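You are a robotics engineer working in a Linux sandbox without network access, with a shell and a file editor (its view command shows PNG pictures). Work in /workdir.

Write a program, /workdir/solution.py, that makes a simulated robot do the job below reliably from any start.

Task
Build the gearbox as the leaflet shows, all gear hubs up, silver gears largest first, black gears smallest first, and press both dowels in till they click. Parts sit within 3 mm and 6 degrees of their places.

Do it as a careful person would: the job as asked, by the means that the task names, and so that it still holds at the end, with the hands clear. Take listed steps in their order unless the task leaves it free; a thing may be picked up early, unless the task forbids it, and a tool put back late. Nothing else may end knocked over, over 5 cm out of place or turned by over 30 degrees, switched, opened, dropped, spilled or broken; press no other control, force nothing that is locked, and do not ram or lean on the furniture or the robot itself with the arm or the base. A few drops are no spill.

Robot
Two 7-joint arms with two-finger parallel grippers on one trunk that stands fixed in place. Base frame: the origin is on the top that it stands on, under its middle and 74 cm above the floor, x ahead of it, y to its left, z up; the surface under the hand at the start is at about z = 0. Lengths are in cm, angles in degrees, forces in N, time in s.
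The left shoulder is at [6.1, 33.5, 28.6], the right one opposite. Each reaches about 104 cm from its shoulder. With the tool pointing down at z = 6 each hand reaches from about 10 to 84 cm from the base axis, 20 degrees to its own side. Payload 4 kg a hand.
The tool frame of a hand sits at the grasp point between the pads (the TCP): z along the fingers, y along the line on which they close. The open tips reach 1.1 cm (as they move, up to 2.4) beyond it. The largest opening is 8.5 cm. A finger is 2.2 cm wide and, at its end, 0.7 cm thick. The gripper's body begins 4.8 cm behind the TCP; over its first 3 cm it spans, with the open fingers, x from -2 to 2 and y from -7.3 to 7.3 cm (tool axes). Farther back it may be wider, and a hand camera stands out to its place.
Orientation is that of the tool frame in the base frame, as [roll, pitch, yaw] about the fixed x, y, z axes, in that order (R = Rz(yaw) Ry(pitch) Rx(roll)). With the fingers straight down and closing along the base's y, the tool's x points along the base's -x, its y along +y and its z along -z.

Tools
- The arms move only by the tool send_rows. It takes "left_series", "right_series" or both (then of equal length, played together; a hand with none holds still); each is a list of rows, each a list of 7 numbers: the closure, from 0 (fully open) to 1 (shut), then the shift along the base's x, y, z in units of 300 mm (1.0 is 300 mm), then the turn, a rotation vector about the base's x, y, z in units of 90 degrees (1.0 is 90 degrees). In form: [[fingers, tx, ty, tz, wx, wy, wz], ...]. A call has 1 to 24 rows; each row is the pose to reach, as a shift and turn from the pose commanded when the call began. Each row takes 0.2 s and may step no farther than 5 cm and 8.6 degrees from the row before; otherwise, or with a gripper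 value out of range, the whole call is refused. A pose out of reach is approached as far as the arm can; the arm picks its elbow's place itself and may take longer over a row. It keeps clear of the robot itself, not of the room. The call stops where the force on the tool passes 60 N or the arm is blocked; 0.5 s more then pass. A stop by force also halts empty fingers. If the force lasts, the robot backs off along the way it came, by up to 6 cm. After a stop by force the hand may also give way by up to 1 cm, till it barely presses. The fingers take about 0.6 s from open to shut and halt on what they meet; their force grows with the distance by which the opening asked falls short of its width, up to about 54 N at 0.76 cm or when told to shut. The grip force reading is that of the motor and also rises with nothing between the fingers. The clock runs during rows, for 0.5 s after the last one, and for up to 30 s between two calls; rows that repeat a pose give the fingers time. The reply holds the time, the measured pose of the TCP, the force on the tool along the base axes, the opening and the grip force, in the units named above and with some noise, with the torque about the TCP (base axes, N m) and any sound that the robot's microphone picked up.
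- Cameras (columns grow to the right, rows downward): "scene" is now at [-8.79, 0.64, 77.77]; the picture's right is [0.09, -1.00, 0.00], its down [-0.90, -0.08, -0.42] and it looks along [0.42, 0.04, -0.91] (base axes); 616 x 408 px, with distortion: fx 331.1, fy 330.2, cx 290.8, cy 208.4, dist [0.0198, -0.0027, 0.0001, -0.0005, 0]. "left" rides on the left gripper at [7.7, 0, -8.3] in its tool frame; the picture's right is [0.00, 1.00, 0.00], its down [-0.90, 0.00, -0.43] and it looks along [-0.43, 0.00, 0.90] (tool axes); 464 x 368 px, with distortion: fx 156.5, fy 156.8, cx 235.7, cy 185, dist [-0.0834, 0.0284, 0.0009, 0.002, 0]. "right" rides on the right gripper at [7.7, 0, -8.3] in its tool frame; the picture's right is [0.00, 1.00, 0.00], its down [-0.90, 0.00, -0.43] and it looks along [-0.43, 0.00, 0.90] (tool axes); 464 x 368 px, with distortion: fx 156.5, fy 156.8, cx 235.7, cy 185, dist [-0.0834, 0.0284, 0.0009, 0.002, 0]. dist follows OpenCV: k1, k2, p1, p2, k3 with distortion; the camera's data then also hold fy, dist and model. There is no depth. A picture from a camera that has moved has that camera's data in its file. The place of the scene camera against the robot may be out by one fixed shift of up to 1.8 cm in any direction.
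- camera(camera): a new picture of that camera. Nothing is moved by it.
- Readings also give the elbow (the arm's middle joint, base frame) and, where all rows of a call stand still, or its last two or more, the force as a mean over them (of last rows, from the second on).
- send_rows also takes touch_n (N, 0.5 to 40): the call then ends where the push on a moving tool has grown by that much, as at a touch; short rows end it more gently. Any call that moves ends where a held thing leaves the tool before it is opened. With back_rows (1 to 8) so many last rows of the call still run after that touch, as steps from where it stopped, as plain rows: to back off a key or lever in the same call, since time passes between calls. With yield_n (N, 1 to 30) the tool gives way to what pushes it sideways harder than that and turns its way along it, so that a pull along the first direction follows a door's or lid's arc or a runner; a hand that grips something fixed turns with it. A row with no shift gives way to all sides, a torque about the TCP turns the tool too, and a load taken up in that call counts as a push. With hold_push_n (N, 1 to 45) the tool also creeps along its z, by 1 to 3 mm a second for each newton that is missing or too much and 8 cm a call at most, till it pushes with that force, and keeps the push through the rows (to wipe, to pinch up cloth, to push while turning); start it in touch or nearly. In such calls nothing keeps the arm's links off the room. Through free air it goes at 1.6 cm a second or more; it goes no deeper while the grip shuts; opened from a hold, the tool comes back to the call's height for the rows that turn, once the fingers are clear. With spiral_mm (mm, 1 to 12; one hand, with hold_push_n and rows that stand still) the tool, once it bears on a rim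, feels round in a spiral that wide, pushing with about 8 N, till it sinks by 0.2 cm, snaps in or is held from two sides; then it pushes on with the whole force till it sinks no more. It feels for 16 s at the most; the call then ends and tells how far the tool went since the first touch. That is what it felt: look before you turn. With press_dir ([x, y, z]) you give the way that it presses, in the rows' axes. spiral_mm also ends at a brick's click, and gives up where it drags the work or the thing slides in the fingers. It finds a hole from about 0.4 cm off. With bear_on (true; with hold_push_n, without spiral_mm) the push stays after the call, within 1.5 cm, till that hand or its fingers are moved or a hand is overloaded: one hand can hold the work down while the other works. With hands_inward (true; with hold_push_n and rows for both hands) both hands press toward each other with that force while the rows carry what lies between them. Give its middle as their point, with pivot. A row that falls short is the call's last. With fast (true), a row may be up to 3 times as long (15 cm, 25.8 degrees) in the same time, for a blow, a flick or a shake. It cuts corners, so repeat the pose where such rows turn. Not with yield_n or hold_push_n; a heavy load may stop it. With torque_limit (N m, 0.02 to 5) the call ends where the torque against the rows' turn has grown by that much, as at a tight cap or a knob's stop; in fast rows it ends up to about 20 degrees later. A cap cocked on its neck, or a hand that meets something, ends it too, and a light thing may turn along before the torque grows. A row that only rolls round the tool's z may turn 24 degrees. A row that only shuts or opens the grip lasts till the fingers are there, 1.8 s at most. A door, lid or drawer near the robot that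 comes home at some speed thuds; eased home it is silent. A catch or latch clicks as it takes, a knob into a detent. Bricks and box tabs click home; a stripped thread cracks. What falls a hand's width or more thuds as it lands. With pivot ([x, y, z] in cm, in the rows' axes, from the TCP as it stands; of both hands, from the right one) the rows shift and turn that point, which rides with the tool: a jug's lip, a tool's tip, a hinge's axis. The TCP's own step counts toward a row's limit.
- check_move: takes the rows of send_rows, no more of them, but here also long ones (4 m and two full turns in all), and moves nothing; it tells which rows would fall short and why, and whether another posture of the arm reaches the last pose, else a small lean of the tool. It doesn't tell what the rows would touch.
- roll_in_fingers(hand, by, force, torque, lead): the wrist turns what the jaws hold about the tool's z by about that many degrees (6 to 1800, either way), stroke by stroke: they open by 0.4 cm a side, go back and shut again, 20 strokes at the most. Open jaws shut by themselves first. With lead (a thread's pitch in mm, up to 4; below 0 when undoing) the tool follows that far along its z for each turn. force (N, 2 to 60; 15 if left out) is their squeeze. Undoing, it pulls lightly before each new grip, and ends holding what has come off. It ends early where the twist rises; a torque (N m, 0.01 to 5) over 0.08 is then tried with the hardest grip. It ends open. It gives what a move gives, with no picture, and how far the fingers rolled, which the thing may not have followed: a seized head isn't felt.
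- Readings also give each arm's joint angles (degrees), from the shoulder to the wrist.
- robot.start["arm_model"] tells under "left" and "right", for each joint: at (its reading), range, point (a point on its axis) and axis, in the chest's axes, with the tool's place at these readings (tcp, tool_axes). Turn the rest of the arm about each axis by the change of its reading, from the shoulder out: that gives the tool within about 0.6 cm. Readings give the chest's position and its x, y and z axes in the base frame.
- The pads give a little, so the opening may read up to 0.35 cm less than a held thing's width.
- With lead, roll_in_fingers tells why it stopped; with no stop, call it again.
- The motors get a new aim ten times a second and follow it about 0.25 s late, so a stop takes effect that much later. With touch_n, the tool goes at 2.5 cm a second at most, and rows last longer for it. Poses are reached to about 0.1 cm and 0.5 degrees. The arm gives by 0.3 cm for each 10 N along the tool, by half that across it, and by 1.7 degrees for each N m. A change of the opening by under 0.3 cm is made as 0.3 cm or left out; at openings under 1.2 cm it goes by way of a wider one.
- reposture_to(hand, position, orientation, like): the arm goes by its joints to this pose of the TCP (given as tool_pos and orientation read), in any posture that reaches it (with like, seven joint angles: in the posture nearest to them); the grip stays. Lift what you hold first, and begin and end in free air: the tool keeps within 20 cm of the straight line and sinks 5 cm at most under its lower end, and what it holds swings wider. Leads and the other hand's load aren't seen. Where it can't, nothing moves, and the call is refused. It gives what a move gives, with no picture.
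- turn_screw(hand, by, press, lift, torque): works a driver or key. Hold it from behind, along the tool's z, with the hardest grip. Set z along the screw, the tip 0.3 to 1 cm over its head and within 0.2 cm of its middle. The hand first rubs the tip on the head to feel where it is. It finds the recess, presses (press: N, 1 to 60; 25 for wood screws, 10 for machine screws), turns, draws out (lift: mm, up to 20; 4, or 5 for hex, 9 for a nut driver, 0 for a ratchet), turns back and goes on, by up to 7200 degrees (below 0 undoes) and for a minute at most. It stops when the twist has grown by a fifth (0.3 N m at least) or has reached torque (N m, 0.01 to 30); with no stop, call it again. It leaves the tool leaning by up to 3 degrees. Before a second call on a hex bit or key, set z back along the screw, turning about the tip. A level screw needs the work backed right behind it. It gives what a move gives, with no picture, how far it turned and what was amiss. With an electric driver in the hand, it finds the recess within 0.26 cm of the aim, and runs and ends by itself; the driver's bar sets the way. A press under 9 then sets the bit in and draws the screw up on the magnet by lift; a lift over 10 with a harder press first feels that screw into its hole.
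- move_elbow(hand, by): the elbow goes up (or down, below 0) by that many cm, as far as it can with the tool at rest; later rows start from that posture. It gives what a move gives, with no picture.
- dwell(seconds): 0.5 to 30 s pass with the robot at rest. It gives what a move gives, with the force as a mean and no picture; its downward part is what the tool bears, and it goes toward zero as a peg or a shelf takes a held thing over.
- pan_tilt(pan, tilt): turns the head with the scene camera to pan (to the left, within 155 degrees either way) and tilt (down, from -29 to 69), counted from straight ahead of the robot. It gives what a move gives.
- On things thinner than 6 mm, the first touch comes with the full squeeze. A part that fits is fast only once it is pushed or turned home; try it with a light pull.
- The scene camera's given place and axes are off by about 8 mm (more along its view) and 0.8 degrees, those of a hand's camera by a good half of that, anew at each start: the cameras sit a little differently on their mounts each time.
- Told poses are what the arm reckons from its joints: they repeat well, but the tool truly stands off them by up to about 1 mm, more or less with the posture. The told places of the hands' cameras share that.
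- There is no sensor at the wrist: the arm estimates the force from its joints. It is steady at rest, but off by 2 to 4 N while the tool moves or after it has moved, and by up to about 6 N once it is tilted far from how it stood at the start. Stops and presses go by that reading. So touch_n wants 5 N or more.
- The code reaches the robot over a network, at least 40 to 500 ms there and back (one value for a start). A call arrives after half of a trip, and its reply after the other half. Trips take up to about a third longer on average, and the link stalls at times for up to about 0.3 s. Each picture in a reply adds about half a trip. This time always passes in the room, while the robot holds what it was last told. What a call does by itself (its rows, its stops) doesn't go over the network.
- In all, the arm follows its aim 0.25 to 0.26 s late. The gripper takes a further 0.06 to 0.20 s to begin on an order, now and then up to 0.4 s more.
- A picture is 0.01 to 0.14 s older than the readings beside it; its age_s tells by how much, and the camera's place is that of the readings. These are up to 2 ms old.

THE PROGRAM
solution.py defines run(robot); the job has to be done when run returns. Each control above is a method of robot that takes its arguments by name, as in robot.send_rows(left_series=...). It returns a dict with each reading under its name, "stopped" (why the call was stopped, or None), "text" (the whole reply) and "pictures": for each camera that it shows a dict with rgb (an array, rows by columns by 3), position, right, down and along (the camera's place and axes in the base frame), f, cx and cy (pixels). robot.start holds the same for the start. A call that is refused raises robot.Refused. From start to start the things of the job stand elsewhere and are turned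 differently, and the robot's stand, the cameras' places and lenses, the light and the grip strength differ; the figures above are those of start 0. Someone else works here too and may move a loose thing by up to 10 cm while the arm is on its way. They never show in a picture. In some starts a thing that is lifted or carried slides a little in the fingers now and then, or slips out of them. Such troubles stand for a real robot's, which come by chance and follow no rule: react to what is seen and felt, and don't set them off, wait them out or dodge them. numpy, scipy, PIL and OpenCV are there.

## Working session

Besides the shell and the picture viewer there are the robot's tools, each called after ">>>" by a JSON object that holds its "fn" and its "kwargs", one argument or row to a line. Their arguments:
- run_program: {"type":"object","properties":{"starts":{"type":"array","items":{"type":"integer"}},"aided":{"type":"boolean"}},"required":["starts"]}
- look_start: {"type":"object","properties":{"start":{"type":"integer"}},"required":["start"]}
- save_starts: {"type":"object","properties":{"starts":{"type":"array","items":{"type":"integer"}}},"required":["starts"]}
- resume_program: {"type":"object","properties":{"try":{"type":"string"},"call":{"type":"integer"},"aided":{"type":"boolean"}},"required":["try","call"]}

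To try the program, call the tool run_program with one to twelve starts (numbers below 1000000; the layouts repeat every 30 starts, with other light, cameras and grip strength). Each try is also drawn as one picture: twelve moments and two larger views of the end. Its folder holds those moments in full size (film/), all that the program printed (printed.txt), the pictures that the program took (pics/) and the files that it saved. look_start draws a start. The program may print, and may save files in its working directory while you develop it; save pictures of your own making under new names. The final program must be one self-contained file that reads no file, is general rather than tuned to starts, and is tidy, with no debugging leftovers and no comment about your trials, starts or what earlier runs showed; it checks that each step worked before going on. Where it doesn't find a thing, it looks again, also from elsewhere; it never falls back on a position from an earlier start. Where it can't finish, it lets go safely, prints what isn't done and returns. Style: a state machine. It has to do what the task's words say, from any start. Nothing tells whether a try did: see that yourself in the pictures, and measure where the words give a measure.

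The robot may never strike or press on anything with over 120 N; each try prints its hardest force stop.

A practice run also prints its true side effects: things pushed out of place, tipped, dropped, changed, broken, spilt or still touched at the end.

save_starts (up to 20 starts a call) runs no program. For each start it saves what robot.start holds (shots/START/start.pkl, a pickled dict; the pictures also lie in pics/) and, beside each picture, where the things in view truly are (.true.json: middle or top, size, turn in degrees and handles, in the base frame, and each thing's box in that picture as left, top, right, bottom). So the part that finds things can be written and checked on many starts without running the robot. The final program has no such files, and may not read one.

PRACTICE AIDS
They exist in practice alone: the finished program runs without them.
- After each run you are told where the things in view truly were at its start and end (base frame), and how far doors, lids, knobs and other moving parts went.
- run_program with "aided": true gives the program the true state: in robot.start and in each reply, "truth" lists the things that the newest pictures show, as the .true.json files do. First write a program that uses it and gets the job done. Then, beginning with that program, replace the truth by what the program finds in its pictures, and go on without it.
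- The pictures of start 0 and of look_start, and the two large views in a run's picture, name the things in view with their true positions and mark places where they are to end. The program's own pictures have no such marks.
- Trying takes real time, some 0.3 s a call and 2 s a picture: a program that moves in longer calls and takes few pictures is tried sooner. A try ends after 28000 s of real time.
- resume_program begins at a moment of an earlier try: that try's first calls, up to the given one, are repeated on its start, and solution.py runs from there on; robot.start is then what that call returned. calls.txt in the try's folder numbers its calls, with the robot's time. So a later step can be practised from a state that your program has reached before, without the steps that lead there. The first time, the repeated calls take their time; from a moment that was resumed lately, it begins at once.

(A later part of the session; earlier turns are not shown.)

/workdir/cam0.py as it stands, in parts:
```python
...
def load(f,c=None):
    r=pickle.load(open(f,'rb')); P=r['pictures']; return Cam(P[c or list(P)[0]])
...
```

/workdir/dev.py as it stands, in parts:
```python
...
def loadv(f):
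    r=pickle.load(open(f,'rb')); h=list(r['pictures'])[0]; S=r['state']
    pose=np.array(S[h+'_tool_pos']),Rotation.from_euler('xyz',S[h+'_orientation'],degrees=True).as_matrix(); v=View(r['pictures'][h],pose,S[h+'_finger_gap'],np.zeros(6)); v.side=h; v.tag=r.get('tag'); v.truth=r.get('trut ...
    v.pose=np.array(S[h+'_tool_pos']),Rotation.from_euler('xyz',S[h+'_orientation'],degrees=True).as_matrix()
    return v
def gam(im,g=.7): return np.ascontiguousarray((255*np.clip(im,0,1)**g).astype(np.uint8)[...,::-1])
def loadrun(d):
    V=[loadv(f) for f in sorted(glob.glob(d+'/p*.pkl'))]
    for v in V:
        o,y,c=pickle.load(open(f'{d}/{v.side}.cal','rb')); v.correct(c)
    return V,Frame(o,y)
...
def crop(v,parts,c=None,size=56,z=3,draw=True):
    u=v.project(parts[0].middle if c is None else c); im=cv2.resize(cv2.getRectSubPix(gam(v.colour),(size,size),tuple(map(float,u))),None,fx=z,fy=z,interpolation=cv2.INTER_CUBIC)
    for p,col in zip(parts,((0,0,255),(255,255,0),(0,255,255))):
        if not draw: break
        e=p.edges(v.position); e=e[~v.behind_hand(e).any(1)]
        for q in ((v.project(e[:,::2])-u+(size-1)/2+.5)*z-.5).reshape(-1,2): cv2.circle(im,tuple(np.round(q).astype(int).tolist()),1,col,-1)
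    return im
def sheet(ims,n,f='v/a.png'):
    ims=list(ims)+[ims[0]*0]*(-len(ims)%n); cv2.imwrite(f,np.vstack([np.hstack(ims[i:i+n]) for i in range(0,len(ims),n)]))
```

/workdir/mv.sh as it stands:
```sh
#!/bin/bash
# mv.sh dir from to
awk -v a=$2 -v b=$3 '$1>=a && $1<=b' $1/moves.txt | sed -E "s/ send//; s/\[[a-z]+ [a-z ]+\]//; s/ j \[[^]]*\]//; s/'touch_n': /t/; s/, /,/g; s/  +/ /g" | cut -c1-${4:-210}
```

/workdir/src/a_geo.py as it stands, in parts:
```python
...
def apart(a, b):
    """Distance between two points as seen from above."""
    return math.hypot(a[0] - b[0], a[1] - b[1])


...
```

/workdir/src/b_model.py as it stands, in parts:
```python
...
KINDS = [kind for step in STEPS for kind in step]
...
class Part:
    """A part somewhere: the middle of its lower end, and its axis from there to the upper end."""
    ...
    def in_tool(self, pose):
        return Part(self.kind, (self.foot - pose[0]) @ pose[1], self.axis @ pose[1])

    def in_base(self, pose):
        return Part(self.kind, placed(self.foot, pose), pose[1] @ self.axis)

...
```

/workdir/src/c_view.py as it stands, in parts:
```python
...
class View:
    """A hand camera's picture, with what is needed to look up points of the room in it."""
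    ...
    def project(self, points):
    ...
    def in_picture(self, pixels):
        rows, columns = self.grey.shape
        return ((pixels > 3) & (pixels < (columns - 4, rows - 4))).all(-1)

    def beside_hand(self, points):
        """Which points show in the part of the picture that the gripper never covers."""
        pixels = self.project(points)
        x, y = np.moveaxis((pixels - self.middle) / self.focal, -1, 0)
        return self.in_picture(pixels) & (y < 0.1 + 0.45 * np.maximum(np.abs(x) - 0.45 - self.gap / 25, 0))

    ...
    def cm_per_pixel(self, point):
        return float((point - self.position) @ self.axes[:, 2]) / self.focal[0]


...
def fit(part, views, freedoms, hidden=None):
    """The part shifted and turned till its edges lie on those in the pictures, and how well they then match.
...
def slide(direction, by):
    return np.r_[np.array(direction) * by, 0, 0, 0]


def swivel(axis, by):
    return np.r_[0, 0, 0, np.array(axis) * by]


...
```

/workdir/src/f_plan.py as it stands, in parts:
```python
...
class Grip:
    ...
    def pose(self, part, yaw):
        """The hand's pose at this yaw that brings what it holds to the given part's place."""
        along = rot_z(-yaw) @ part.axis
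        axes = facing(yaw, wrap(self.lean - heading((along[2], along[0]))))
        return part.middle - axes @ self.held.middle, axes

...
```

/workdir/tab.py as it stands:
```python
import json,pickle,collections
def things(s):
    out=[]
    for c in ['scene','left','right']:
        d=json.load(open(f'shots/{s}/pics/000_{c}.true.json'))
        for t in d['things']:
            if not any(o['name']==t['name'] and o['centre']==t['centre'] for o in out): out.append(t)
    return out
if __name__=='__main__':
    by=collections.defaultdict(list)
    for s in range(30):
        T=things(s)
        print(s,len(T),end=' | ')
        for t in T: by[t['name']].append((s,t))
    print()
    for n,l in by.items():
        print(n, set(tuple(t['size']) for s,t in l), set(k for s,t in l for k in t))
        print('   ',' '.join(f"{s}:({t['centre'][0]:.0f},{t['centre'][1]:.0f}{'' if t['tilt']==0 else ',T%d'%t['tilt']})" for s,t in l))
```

```bash
cd /workdir; cat > h2.py <<'E'
from dev import *
def kindof(name): return next(k for k in KINDS if k.name==name)
ims=[]
for d in sys.argv[1:]:
    V,case=loadrun(d)
    for v in V:
        r=pickle.load(open(v.file,'rb')); ex=r['ex']
        if 'check_hold' in v.tag:
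            k=kindof(ex['kind'][0])
            p=Part(k,ex['held'][0],ex['held'][1]).in_base(v.pose)
            x,y,z=v.pose[1].T
            q,s=fit(p,[v],[slide(x,1),slide(z,1),swivel(y,12)])
            s0=fit(p,[v],[slide(x,.01)])[1]
            h=q.in_tool(v.pose)
            print(v.file[-20:],k.name,'%.2f->%.2f'%(s0,s),h.middle-p.in_tool(v.pose).middle,h.axis)
            ims.append(crop(v,[p,q],size=120,z=3)); 
sheet(ims[:12],4)
E
python h2.py runs/022_start61 runs/022_start60
```

```text
022_start61/p028.pkl short kick spindle 0.52->0.55 [-0.16  0.    0.24] [ 0.03  0.   -1.  ]
022_start61/p029.pkl short kick spindle 0.36->0.40 [ 0.42 -0.   -0.53] [ 0.04  0.   -1.  ]
022_start61/p031.pkl silver layshaft 0.38->0.37 [ 0.11 -0.    1.02] [ 0.1  0.  -1. ]
022_start61/p047.pkl black mainshaft 0.30->0.33 [-0.51 -0.   -1.02] [-0.17  0.   -0.98]
022_start61/p048.pkl black mainshaft 0.26->0.30 [-0.31 -0.   -0.9 ] [-0.22  0.   -0.98]
022_start60/p028.pkl short kick spindle 0.42->0.45 [-0.08  0.   -0.12] [ 0.04 -0.   -1.  ]
022_start60/p030.pkl silver layshaft 0.49->0.49 [-0.59  0.    1.11] [-0.07  0.   -1.  ]
022_start60/p032.pkl black mainshaft 0.29->0.29 [ 0.06  0.   -0.18] [-0. -0. -1.]
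022_start60/p034.pkl kick pinion 0.39->0.46 [ 0.14 -0.   -0.07] [-0.55  0.   -0.84]
022_start60/p036.pkl largest silver gear 0.52->0.53 [ 0.3 -0.  -0.3] [-0.19  0.   -0.98]
022_start60/p052.pkl largest silver gear 0.35->0.38 [ 0.27  0.   -0.29] [-0.26  0.   -0.96]
```

View /workdir/v/a.png

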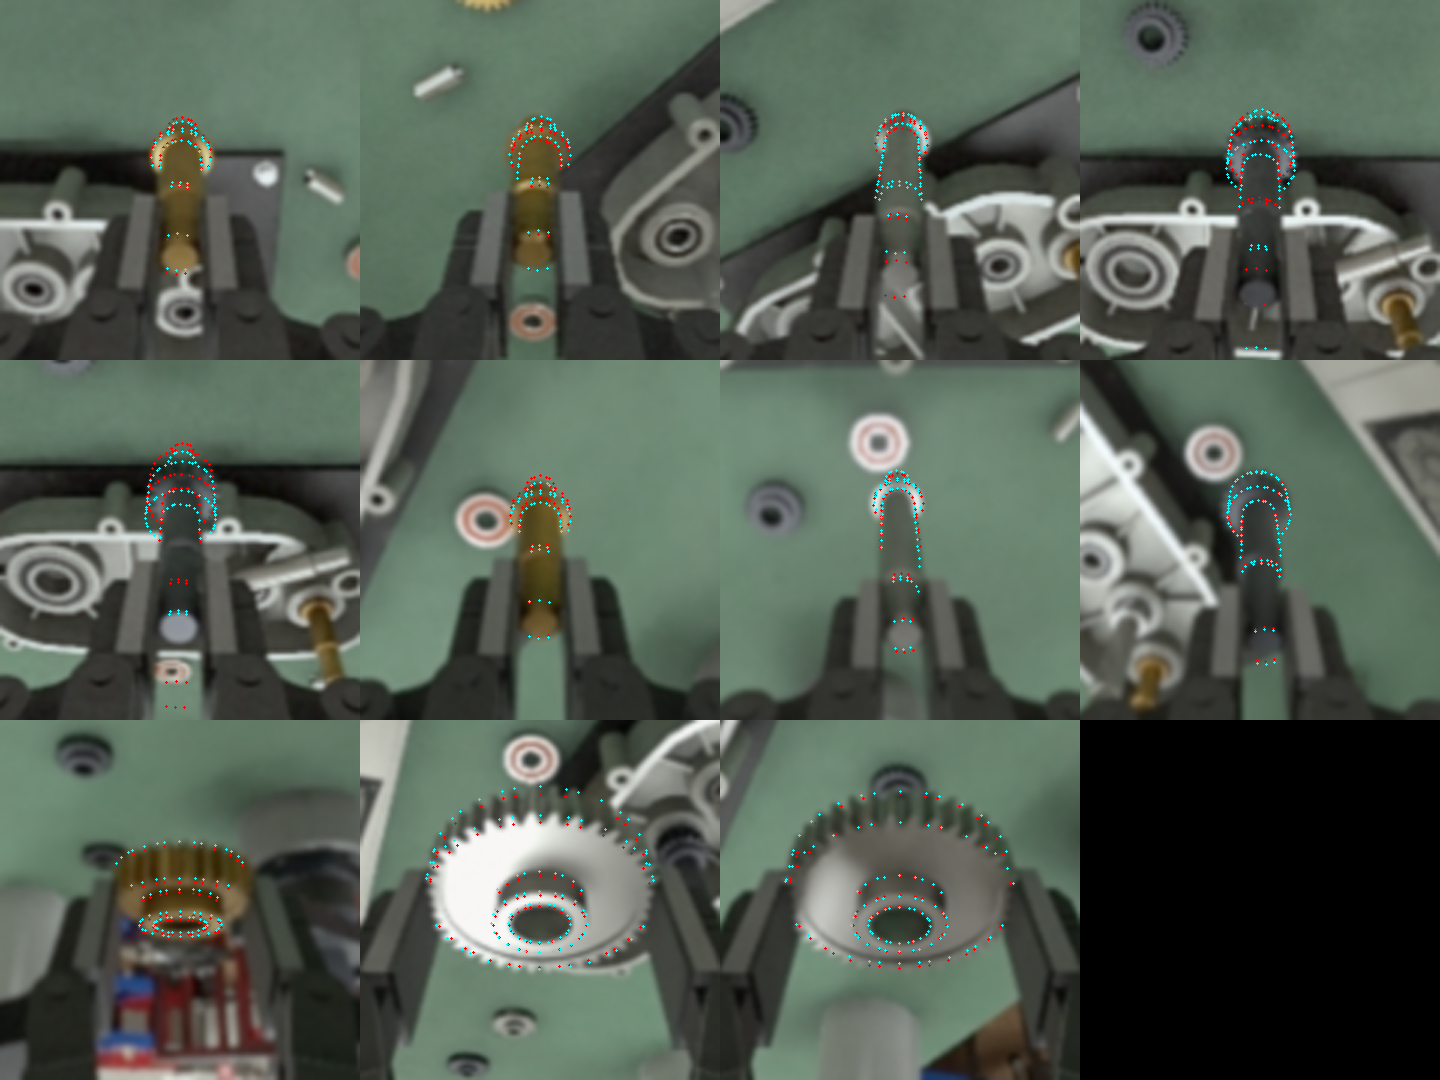

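```bash
cd /workdir; grep -h "stopped in" runs/022_start6*/moves.txt | sed -E 's/.*\["/ /' | cut -c1-200 | sort | uniq -c | sort -rn | head -5; grep -n "^79\|^ *79" runs/022_start61/calls.txt | cut -c1-600; ls runs/022_start61 | head -8; python - <<'E'
import pickle
r=pickle.load(open('/workdir/runs/022_start61/p032.pkl','rb')); print(r['state'].keys())
E
grep -rh "commanded pose now" runs/0[01]*/printed.txt runs/0[01]*/*.txt 2>/dev/null | head -3 | cut -c1-500
```

```text
      7  stopped in row 1 (right hand): the force on the tool changed by as much as was asked; the commanded pose now lies on the row's line, as far along as t"]
      2  stopped in row 3 (right hand): the force on the tool changed by as much as was asked; the commanded pose now lies on the row's line, as far along as t"]
      2  stopped in row 2 (right hand): the force on the tool changed by as much as was asked; the commanded pose now lies on the row's line, as far along as t"]
      1 152 377.7 insert [largest silver gear] l send {'touch_n': 8} [33.48, -2.43, 13.1] [180, 11, -75] F [-0.6, -0.4, -0.1] gap 1.48 foot 11.03 j [42, 39, -20, 89, 16, 66, 8] ['stopped in row 1 (left hand):
      1  stopped in row 2 (left hand): the force on the tool changed by as much as was asked; the commanded pose now lies on the row's line, as far along as th"]
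79:79 165.9 s send_rows
calls.txt
film
film.png
left.cal
moves.txt
p001.pkl
p002.pkl
p003.pkl
dict_keys(['stopped', 'text', 'time', 'left_tool_pos', 'left_orientation', 'left_ft_force', 'left_mean force', 'left_moment', 'left_finger_gap', 'left_grasp_force', 'left_joint angles', 'left_elbow', 'right_tool_pos', 'right_orientation', 'right_ft_force', 'right_mean force', 'right_moment', 'right_finger_gap', 'right_grasp_force', 'right_joint angles', 'right_elbow', "right joints allow a turn about the tool's z of", 'chest position', 'chest axes', 'head pan, tilt'])
106.6 l line [38.5 33.   0.8] -> [38.46 33.    1.09] [-179.7    0.1] F [-2.7, 0.9, 2.5] gap 8.53 0.5 j [-6, 37, -8, 129, 19, 15, -19] ["stopped in row 24 (left hand): the force on the tool changed by as much as was asked; the commanded pose now lies on the row's line, as far along as the tool got"]
114.1 l line [38.5 33.   0.8] -> [38.51 32.98  1.71] [-179.7    0.1] F [-1.6, 0.1, 2.0] gap 6.85 0.2 j [-7, 36, -9, 129, 19, 16, -19] ["stopped in row 18 (left hand): the force on the tool changed by as much as was asked; the commanded pose now lies on the row's line, as far along as the tool got"]
120.8 l line [38.5 33.   0.8] -> [38.47 33.01  2.01] [-179.6    0.1] F [-0.9, 0.2, 2.1] gap 5.52 0.0 j [-7, 35, -9, 129, 18, 17, -19] ["stopped in row 14 (left hand): the force on the tool changed by as much as was asked; the commanded pose now lies on the row's line, as far along as the tool got"]
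```

```bash
cd /workdir; ./mv.sh runs/022_start60 66 175 150 | sed -E 's/\["stopped.*/STOP/'
```

```text
66 154.2 set_up.tour [] r [30.1,-57.95,31.95] [180,0,-35] F [-2.3,1.6,-1.7] gap 0.0 
67 170.2 pick l [30.01,58.03,32.0] [-180,0,35] F [-1.0,-0.1,-2.7] gap 2.59 
68 176.4 pick.travel l [42.82,26.74,20.02] [180,0,-60] F [1.0,0.9,-1.8] gap 2.59 
69 182.2 pick.travel l [26.41,-29.07,15.75] [-180,0,-165] F [-1.0,-1.4,-1.1] gap 2.59 
70 183.9 pick.travel l [26.42,-29.12,11.46] [-180,0,-165] F [1.8,-1.1,-0.6] gap 2.59 
71 PIC 27 pick
72 186.4 pick l [26.41,-29.01,11.48] [-180,0,-165] F [0.8,0.1,-0.1] gap 2.59 
73 187.9 pick l [26.43,-29.1,11.44] [180,0,-165] F [1.0,1.5,-0.3] gap 2.59 
74 190.5 pick l {t7} [26.42,-29.06,8.3] [180,0,-165] F [0.0,-0.2,-0.5] gap 2.59 
75 192.2 pick l [26.42,-29.07,8.34] [180,0,-165] F [0.1,-0.3,-0.2] gap 1.21 
76 197.8 insert.approach.travel l [21.99,-7.27,15.06] [180,0,-60] F [-1.6,0.3,-2.5] gap 1.21 foot 6.69 
77 PIC 28 insert.approach.check_hold
78 202.4 insert.travel l [31.95,-7.13,13.23] [180,-2,-105] F [0.8,-0.3,-1.2] gap 1.21 foot 4.98 
79 204.1 insert l [31.96,-7.14,13.24] [180,-2,-105] F [0.8,-0.2,-1.1] gap 1.21 foot 4.99 
80 205.7 insert l [31.85,-7.16,13.25] [180,-2,-105] F [1.8,-0.4,-1.1] gap 1.21 foot 5.00 
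81 208.2 insert l {t8} [31.92,-7.22,10.68] [180,-2,-105] F [0.8,0.5,0.6] gap 1.21 foot 2.43 STOP
82 209.9 insert l [31.92,-7.22,10.67] [180,-2,-105] F [0.1,0.9,0.4] gap 2.56 foot 2.42 
83 211.3 insert l [31.88,-7.14,14.77] [180,-2,-105] F [0.0,-0.5,-1.5] gap 2.56 
84 217.4 pick.park.travel l [33.55,43.46,20.0] [-180,-1,0] F [-0.7,-0.6,-0.3] gap 2.56 
85 221.2 pick.park.travel l [29.95,57.97,32.06] [-180,0,35] F [-0.1,0.5,-1.8] gap 2.56 
86 223.0 pick r [30.05,-57.98,31.96] [180,0,-35] F [-2.5,2.2,-1.7] gap 2.59 
87 228.3 pick.travel r [37.82,-24.0,15.13] [-180,0,-15] F [0.6,0.1,-0.5] gap 2.59 
88 PIC 29 pick
89 230.8 pick r [37.82,-24.0,15.14] [-180,0,-15] F [0.6,0.1,-0.7] gap 2.59 
90 232.5 pick r [37.78,-24.0,15.13] [180,0,-15] F [-0.1,-0.9,1.1] gap 2.59 
91 235.1 pick r {t7} [37.75,-24.04,12.0] [180,0,-15] F [0.6,-0.3,-0.6] gap 2.59 
92 237.0 pick r [37.76,-24.04,12.02] [180,0,-15] F [0.9,-0.2,-0.5] gap 1.21 
93 241.3 insert.approach.travel r [21.87,-2.8,17.99] [180,0,0] F [0.3,-0.2,-1.6] gap 1.21 foot 6.62 
94 PIC 30 insert.approach.check_hold
95 245.4 insert.travel r [34.34,-2.22,17.45] [180,4,30] F [-0.1,-0.5,-0.9] gap 1.21 foot 5.02 
96 247.2 insert r [34.33,-2.23,17.42] [180,4,30] F [-0.1,-0.5,-0.9] gap 1.21 foot 4.99 
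97 249.5 insert r {t8} [34.29,-2.26,15.46] [180,4,30] F [0.5,-1.0,-1.3] gap 1.21 foot 3.03 STOP
98 251.2 insert r {t18} [34.29,-2.29,14.81] [180,4,30] F [-3.2,-1.1,4.1] gap 1.21 foot 2.38 
99 253.4 insert r [34.28,-2.31,14.8] [180,4,30] F [-1.3,-0.4,-0.8] gap 2.56 foot 2.37 
100 254.7 insert r [34.32,-2.3,18.94] [180,4,30] F [0.9,-1.3,-0.5] gap 2.56 
101 256.5 pick r [34.32,-2.3,18.92] [180,4,30] F [1.1,-1.4,-0.5] gap 2.56 
102 261.3 pick.travel r [39.55,-19.32,16.59] [180,0,-60] F [0.7,0.1,-0.4] gap 2.56 
103 PIC 31 pick
104 263.8 pick r [39.56,-19.32,16.59] [180,0,-60] F [0.6,0.1,-0.4] gap 2.56 
105 265.4 pick r [39.37,-19.22,16.57] [180,0,-60] F [-0.6,-0.1,0.7] gap 2.56 
106 267.9 pick r {t7} [39.37,-19.23,13.5] [180,0,-60] F [0.6,-1.1,-0.2] gap 2.56 
107 269.9 pick r [39.38,-19.23,13.51] [180,0,-60] F [-0.9,-0.5,-0.7] gap 1.21 
108 275.6 insert.approach.travel r [44.84,1.47,19.37] [180,0,60] F [-1.6,-1.3,-2.4] gap 1.21 foot 6.60 
109 PIC 32 insert.approach.check_hold
110 279.8 insert.travel r [33.35,1.43,17.64] [180,0,90] F [-0.2,0.4,-1.0] gap 1.21 foot 5.06 
111 281.6 insert r [33.35,1.43,17.64] [180,0,90] F [-0.2,0.4,-1.2] gap 1.21 foot 5.06 
112 283.2 insert r [33.46,1.3,17.54] [180,0,90] F [0.9,-0.8,-1.2] gap 1.21 foot 4.96 
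113 285.6 insert r {t8} [33.49,1.29,15.11] [-180,0,90] F [-0.9,-1.1,1.0] gap 1.21 foot 2.53 STOP
114 287.3 insert r [33.48,1.29,15.1] [-180,0,90] F [-1.5,-0.8,0.9] gap 2.56 foot 2.52 
115 288.7 insert r [33.46,1.32,19.1] [-180,0,90] F [-1.4,0.1,-0.6] gap 2.56 
116 290.6 pick r [33.45,1.31,19.06] [-180,0,90] F [-1.2,0.0,-0.7] gap 4.68 
117 292.8 pick.travel r move [33.45,1.31,19.06] [-180,0,90] F [0.3,0.4,-0.5] gap 4.68 ['right hand out of reach,approached as far as the arm can: row 
118 298.7 pick.travel r [15.29,-35.13,14.64] [-180,34,0] F [-1.0,0.0,-2.4] gap 4.68 
119 300.6 pick.travel r [15.29,-35.07,5.61] [180,34,0] F [0.0,-0.5,-1.2] gap 4.68 
120 PIC 33 pick
121 303.0 pick r [15.32,-35.15,5.63] [-180,34,0] F [-1.1,-0.1,-1.6] gap 4.68 
122 304.5 pick r [15.37,-35.14,5.64] [-180,34,0] F [-0.9,1.1,-1.1] gap 4.68 
123 307.1 pick r {t7} [15.32,-35.16,2.69] [180,34,0] F [-2.5,-1.3,-1.4] gap 4.68 
124 309.0 pick r [15.35,-35.17,2.7] [-180,34,0] F [-2.4,-1.4,-1.4] gap 3.67 
125 314.3 insert.approach.travel r [22.55,-7.87,15.9] [180,34,-45] F [2.2,0.2,-1.1] gap 3.67 foot 13.26 
126 PIC 34 insert.approach.check_hold
127 318.1 insert.travel r [32.17,-7.84,13.33] [180,33,-60] F [1.0,0.2,-2.0] gap 3.67 foot 10.65 
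128 319.8 insert r [32.17,-7.84,13.33] [180,33,-60] F [1.0,0.3,-2.0] gap 3.67 foot 10.65 
129 321.3 insert r [32.17,-7.84,13.33] [180,33,-60] F [1.2,0.2,-2.0] gap 3.67 foot 10.65 
130 325.0 insert r {t8} [32.21,-7.97,7.71] [-180,34,-60] F [2.4,0.1,-1.2] gap 3.67 foot 5.04 
131 326.9 insert r [32.14,-7.93,7.71] [-180,34,-60] F [0.5,0.5,0.5] gap 4.68 foot 5.04 
132 328.4 insert r [32.05,-7.92,14.81] [-180,34,-60] F [1.2,-0.3,-3.0] gap 4.68 
133 329.8 press r [32.07,-7.93,14.78] [-180,34,-60] F [1.4,-0.5,-2.8] gap 4.68 
134 331.8 press r [32.07,-7.93,14.78] [-180,34,-60] F [1.4,-0.6,-2.8] gap 1.57 
135 334.2 press r [31.79,-7.26,13.84] [-180,0,-60] F [0.7,-0.1,-0.3] gap 1.57 
136 337.7 press r {t8} [31.85,-7.29,8.48] [-180,0,-60] F [-0.3,-1.6,1.0] gap 1.57 STOP
137 339.2 press r [31.77,-7.24,13.86] [-180,0,-60] F [-0.7,-0.5,0.4] gap 1.57 
138 345.3 pick.park.travel r [29.91,-58.08,28.03] [-180,0,-35] F [-1.5,1.1,-0.7] gap 1.57 
139 347.0 pick.park.travel r [30.0,-58.03,32.02] [-180,0,-35] F [-0.6,-0.2,1.5] gap 1.57 
140 348.9 pick l [29.95,57.97,32.05] [-180,0,35] F [0.1,0.4,-1.8] gap 6.55 
141 354.7 pick.travel l [32.77,23.82,5.36] [-180,12,-15] F [0.4,-0.4,-1.3] gap 6.55 
142 PIC 35 pick
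143 357.2 pick l [32.85,23.82,5.37] [-180,12,-15] F [0.0,-0.8,-1.1] gap 6.55 
144 358.8 pick l [32.83,23.91,5.26] [-180,12,-15] F [-0.3,-0.9,-1.2] gap 6.55 
145 361.2 pick l {t7} [32.86,23.89,2.31] [180,12,-15] F [1.2,-0.9,-1.9] gap 6.55 
146 363.2 pick l [32.87,23.86,2.34] [-180,12,-15] F [-0.3,0.1,-1.5] gap 5.6 
147 368.8 insert.approach.travel l [45.06,-2.83,17.98] [-180,12,-60] F [0.0,-0.8,-3.1] gap 5.6 foot 15.67 
148 PIC 36 insert.approach.check_hold
149 372.8 insert.travel l [33.38,-2.56,16.26] [-180,11,-75] F [-1.5,0.8,9.9] gap 5.6 foot 14.19 
150 374.5 insert l [33.39,-2.58,16.25] [-180,11,-75] F [-1.2,0.2,9.4] gap 5.6 foot 14.18 
151 376.0 insert l [33.44,-2.65,16.24] [-180,11,-75] F [-3.0,1.7,20.5] gap 5.6 foot 14.17 
152 377.7 insert l {t8} [33.48,-2.43,13.1] [180,11,-75] F [-0.6,-0.4,-0.1] gap 1.48 foot 11.03 ['stopped in row 1 (left hand): the held thing left the
153 379.4 survey.tour l [33.42,-2.41,22.06] [180,11,-75] F [-0.1,-1.9,-3.7] gap 1.48 
154 380.9 survey.tour l [33.42,-2.39,22.01] [180,11,-75] F [0.0,-1.7,-3.6] gap 1.48 
155 384.5 survey.tour.look_from l [10.99,7.96,22.02] [-180,20,-80] F [0.1,-0.5,-3.3] gap 1.48 
156 PIC 37 survey.tour.look_from
157 389.0 survey.tour.look_from l [25.99,2.02,22.02] [180,0,0] F [-1.2,-1.6,-3.1] gap 1.48 
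158 PIC 38 survey.tour.look_from
159 392.9 survey.tour.look_from l [43.94,12.03,21.99] [180,0,0] F [0.0,0.0,-3.1] gap 1.48 
160 PIC 39 survey.tour.look_from
161 397.1 survey.tour.look_from l [48.01,39.98,21.99] [-180,0,-65] F [-1.7,-1.4,-2.7] gap 1.48 
162 PIC 40 survey.tour.look_from
163 401.6 survey.tour.look_from l [22.01,32.93,22.03] [180,25,0] F [0.8,1.1,-3.2] gap 1.48 
164 PIC 41 survey.tour.look_from
165 405.5 survey.tour.look_from l [29.97,52.04,22.02] [180,0,35] F [-2.0,-1.5,-2.7] gap 1.48 
166 PIC 42 survey.tour.look_from
167 409.3 survey.tour.look_from l [10.0,57.99,22.04] [180,25,80] F [1.5,-1.2,-2.1] gap 1.48 
168 PIC 43 survey.tour.look_from
169 412.9 survey.tour l [30.01,58.0,32.04] [180,0,35] F [0.3,0.1,-3.2] gap 1.48 
170 414.2 survey.tour r [30.0,-58.03,32.02] [-180,0,-35] F [-0.6,0.1,0.9] gap 1.57 
171 415.9 survey.tour r [30.0,-58.03,32.02] [-180,0,-35] F [-0.8,0.1,1.2] gap 0.0 
172 417.2 survey.tour r move [30.0,-58.03,32.02] [-180,0,-35] F [-0.5,0.0,0.8] gap 0.0 ['right hand out of reach,approached as far as the arm can: row
173 422.9 survey.tour.look_from r [10.98,-8.07,22.01] [-180,20,80] F [0.3,-0.8,-0.4] gap 0.0 
174 424.2 survey.tour.look_from r [11.02,-8.05,22.03] [-180,20,80] F [0.6,-0.7,-0.2] gap 0.0 
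175 PIC 44 survey.tour.look_from
```

```bash
cd /workdir; cat tab.py | head -30; python - <<'E'
from dev import *
T=things(0); print([t['name'] for t in T]); print(T[0])
E
```

```text
import json,pickle,collections
def things(s):
    out=[]
    for c in ['scene','left','right']:
        d=json.load(open(f'shots/{s}/pics/000_{c}.true.json'))
        for t in d['things']:
            if not any(o['name']==t['name'] and o['centre']==t['centre'] for o in out): out.append(t)
    return out
if __name__=='__main__':
    by=collections.defaultdict(list)
    for s in range(30):
        T=things(s)
        print(s,len(T),end=' | ')
        for t in T: by[t['name']].append((s,t))
    print()
    for n,l in by.items():
        print(n, set(tuple(t['size']) for s,t in l), set(k for s,t in l for k in t))
        print('   ',' '.join(f"{s}:({t['centre'][0]:.0f},{t['centre'][1]:.0f}{'' if t['tilt']==0 else ',T%d'%t['tilt']})" for s,t in l))
['black mainshaft', 'silver layshaft', 'short kick spindle', 'largest silver gear', 'large silver gear', 'medium silver gear', 'small silver gear', 'small black gear', 'medium black gear', 'large black gear', 'kick pinion', 'kick ratchet', 'sealed bearing', 'sealed bearing', 'hollow dowel', 'hollow dowel']
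{'name': 'black mainshaft', 'centre': [39.5, -19.3, 6.7], 'size': [2.6, 2.6, 11.9], 'yaw': -108.0, 'tilt': 0, 'foot_top_z': [0.7, 12.6], 'box': [373, 149, 390, 177]}
```

```bash
cd /workdir; python - <<'E'
from dev import *
for s in range(30):
    T=things(s); o=[]
    for t in T:
        n=t['name']; c=t['centre']; f=t['foot_top_z'][0]; sh=n in('black mainshaft','silver layshaft','short kick spindle')
        short=''.join(w[0] for w in n.split())
        if sh:
            if t['tilt']>3 or abs(f-.7)>.05: o.append(f"{short}({c[0]:.0f},{c[1]:.0f},f{f},T{t['tilt']})")
        elif n=='hollow dowel':
            if abs(t['tilt']-90)>2 or f>.05: o.append(f"{short}({c[0]:.0f},{c[1]:.0f},f{f},T{t['tilt']})")
        elif t['tilt']>2 or f>.05: o.append(f"{short}({c[0]:.0f},{c[1]:.0f},f{f},T{t['tilt']})")
    print(s,len(T),' '.join(o))
E
```

```text
0 16 sks(26,-29,f0.0,T0)
1 16 sks(40,-41,f0.0,T0)
2 16 sks(17,-34,f0.0,T0)
3 16 sks(20,-40,f0.0,T0)
4 16 sks(52,-34,f0.0,T0)
5 16 sks(28,-28,f0.0,T0)
6 16 sks(19,-0,f0.0,T0) hd(29,-12,f0.8,T110)
7 16 sks(28,-21,f0.8,T0)
8 16 sks(44,-7,f-0.7,T95)
9 16 sks(50,-31,f0.0,T0)
10 16 sks(28,-24,f0.0,T0)
11 16 sks(30,-24,f0.0,T0)
12 16 sks(10,-19,f0.0,T0)
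13 16 sks(18,-34,f0.0,T0)
14 16 sks(42,-15,f0.0,T0)
15 16 sks(38,-37,f0.0,T0) hd(24,-28,f0.9,T90)
16 16 sks(22,-16,f0.0,T0)
17 16 sks(38,-17,f0.0,T0)
18 16 sks(17,-3,f-0.6,T95)
19 16 sks(61,-31,f0.0,T0)
20 16 sks(20,-24,f0.0,T0)
21 16 sks(26,-25,f0.0,T0)
22 16 sks(33,-25,f0.0,T0)
23 16 sks(22,-27,f0.0,T0) hd(30,-6,f0.8,T90)
24 16 sks(29,-23,f0.0,T0)
25 16 sks(28,-29,f0.0,T0) hd(13,-20,f0.9,T90)
26 16 sks(38,-10,f0.8,T0)
27 16 sks(48,-20,f0.0,T0)
28 16 sks(18,-37,f0.0,T0) hd(33,-22,f0.8,T90)
29 16 sks(25,-27,f0.0,T0) hd(35,-12,f0.8,T90)
```

```bash
cd /workdir; python - <<'E'
from dev import *
from PIL import Image
ims=[]
for s in (15,25,28,29,23,26,18,6):
    import json
    d=json.load(open(f'shots/{s}/pics/000_scene.true.json'))
    t=[t for t in d['things'] if (t['name']=='hollow dowel' and t['foot_top_z'][0]>.5) or (s in(26,18) and 'spindle' in t['name'])][0]
    b=t['box']; c=((b[0]+b[2])/2,(b[1]+b[3])/2)
    im=cv2.imread(f'shots/{s}/pics/000_scene.png')
    p=cv2.resize(cv2.getRectSubPix(im,(90,90),c),None,fx=4,fy=4,interpolation=cv2.INTER_CUBIC); cv2.putText(p,str(s),(5,20),0,.7,(0,255,255),2); ims.append(p)
    print(s,t['centre'],t['foot_top_z'],[(o['name'],o['centre']) for o in things(s) if 0.1<apart(o['centre'],t['centre'])<4.5])
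sheet(ims,4)
E
```

```text
15 [24.0, -28.0, 1.6] [0.9, 2.3] [('sealed bearing', [25.2, -27.6, 0.5])]
25 [12.6, -20.5, 1.6] [0.9, 2.3] [('sealed bearing', [13.9, -19.9, 0.5])]Traceback (most recent call last):
  File "<stdin>", line 8, in <module>
KeyError: 'box'
```

View /workdir/v/a.png

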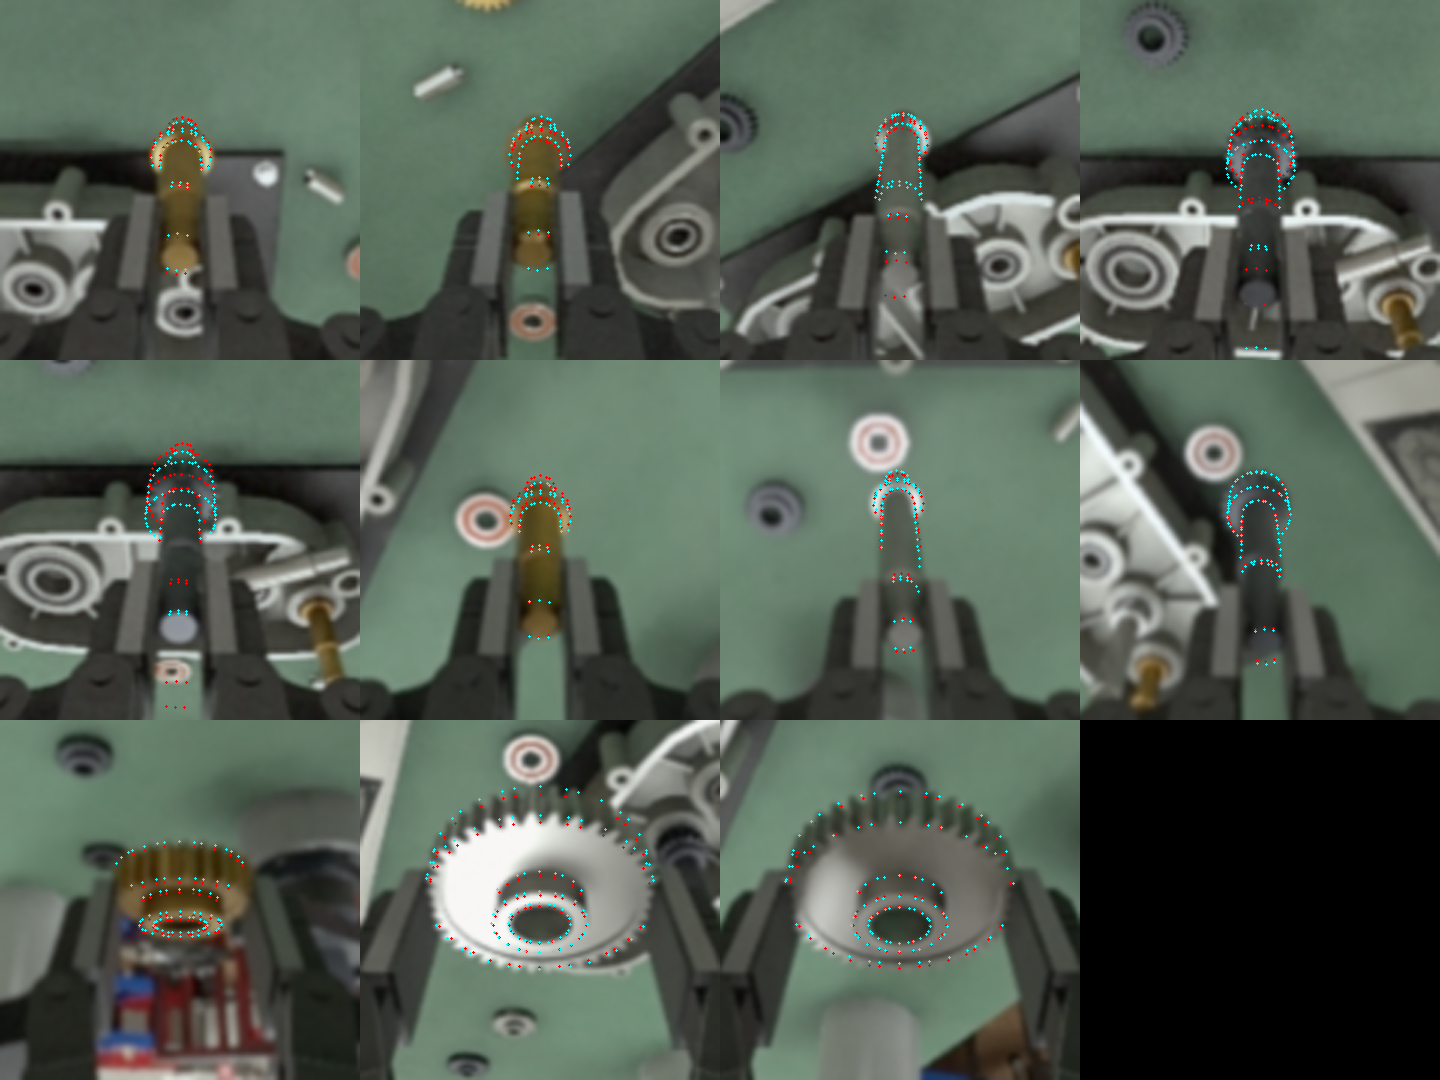

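```bash
cd /workdir; python - <<'E'
from dev import *
import json
ims=[]
for s in (15,25,28,29,23,26,18,6):
    t=[t for t in things(s) if (t['name']=='hollow dowel' and t['foot_top_z'][0]>.5) or (s in(26,18) and 'spindle' in t['name'])][0]
    S=pickle.load(open(f'shots/{s}/start.pkl','rb')); best=None
    for cam in ('right','left','scene'):
        v=View(S['pictures'][cam],None,0,np.zeros(6)); u=v.project(t['centre'])
        if v.in_picture(u) and (cam=='scene' or v.beside_hand(np.array(t['centre']))):
            c=v.cm_per_pixel(np.array(t['centre']))
            if best is None or c<best[0]: best=c,v,u
    c,v,u=best
    p=cv2.resize(cv2.getRectSubPix(gam(v.rgb),(72,72),tuple(map(float,u))),None,fx=4,fy=4,interpolation=cv2.INTER_CUBIC); cv2.putText(p,str(s),(5,20),0,.7,(0,255,255),2); ims.append(p)
    print(s,t['centre'],t['foot_top_z'],[(o['name'],o['centre']) for o in things(s) if 0.1<apart(o['centre'],t['centre'])<4.5])
sheet(ims,4)
E
```

```text
15 [24.0, -28.0, 1.6] [0.9, 2.3] [('sealed bearing', [25.2, -27.6, 0.5])]
25 [12.6, -20.5, 1.6] [0.9, 2.3] [('sealed bearing', [13.9, -19.9, 0.5])]
28 [33.0, -22.2, 1.4] [0.8, 2.0] []
29 [34.8, -11.9, 1.4] [0.8, 2.0] []
23 [29.8, -6.2, 1.4] [0.8, 2.0] []
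26 [37.8, -9.8, 4.6] [0.8, 8.3] []
18 [16.7, -3.0, 0.9] [-0.6, 2.4] []
6 [28.9, -11.9, 1.7] [0.8, 2.7] []
```

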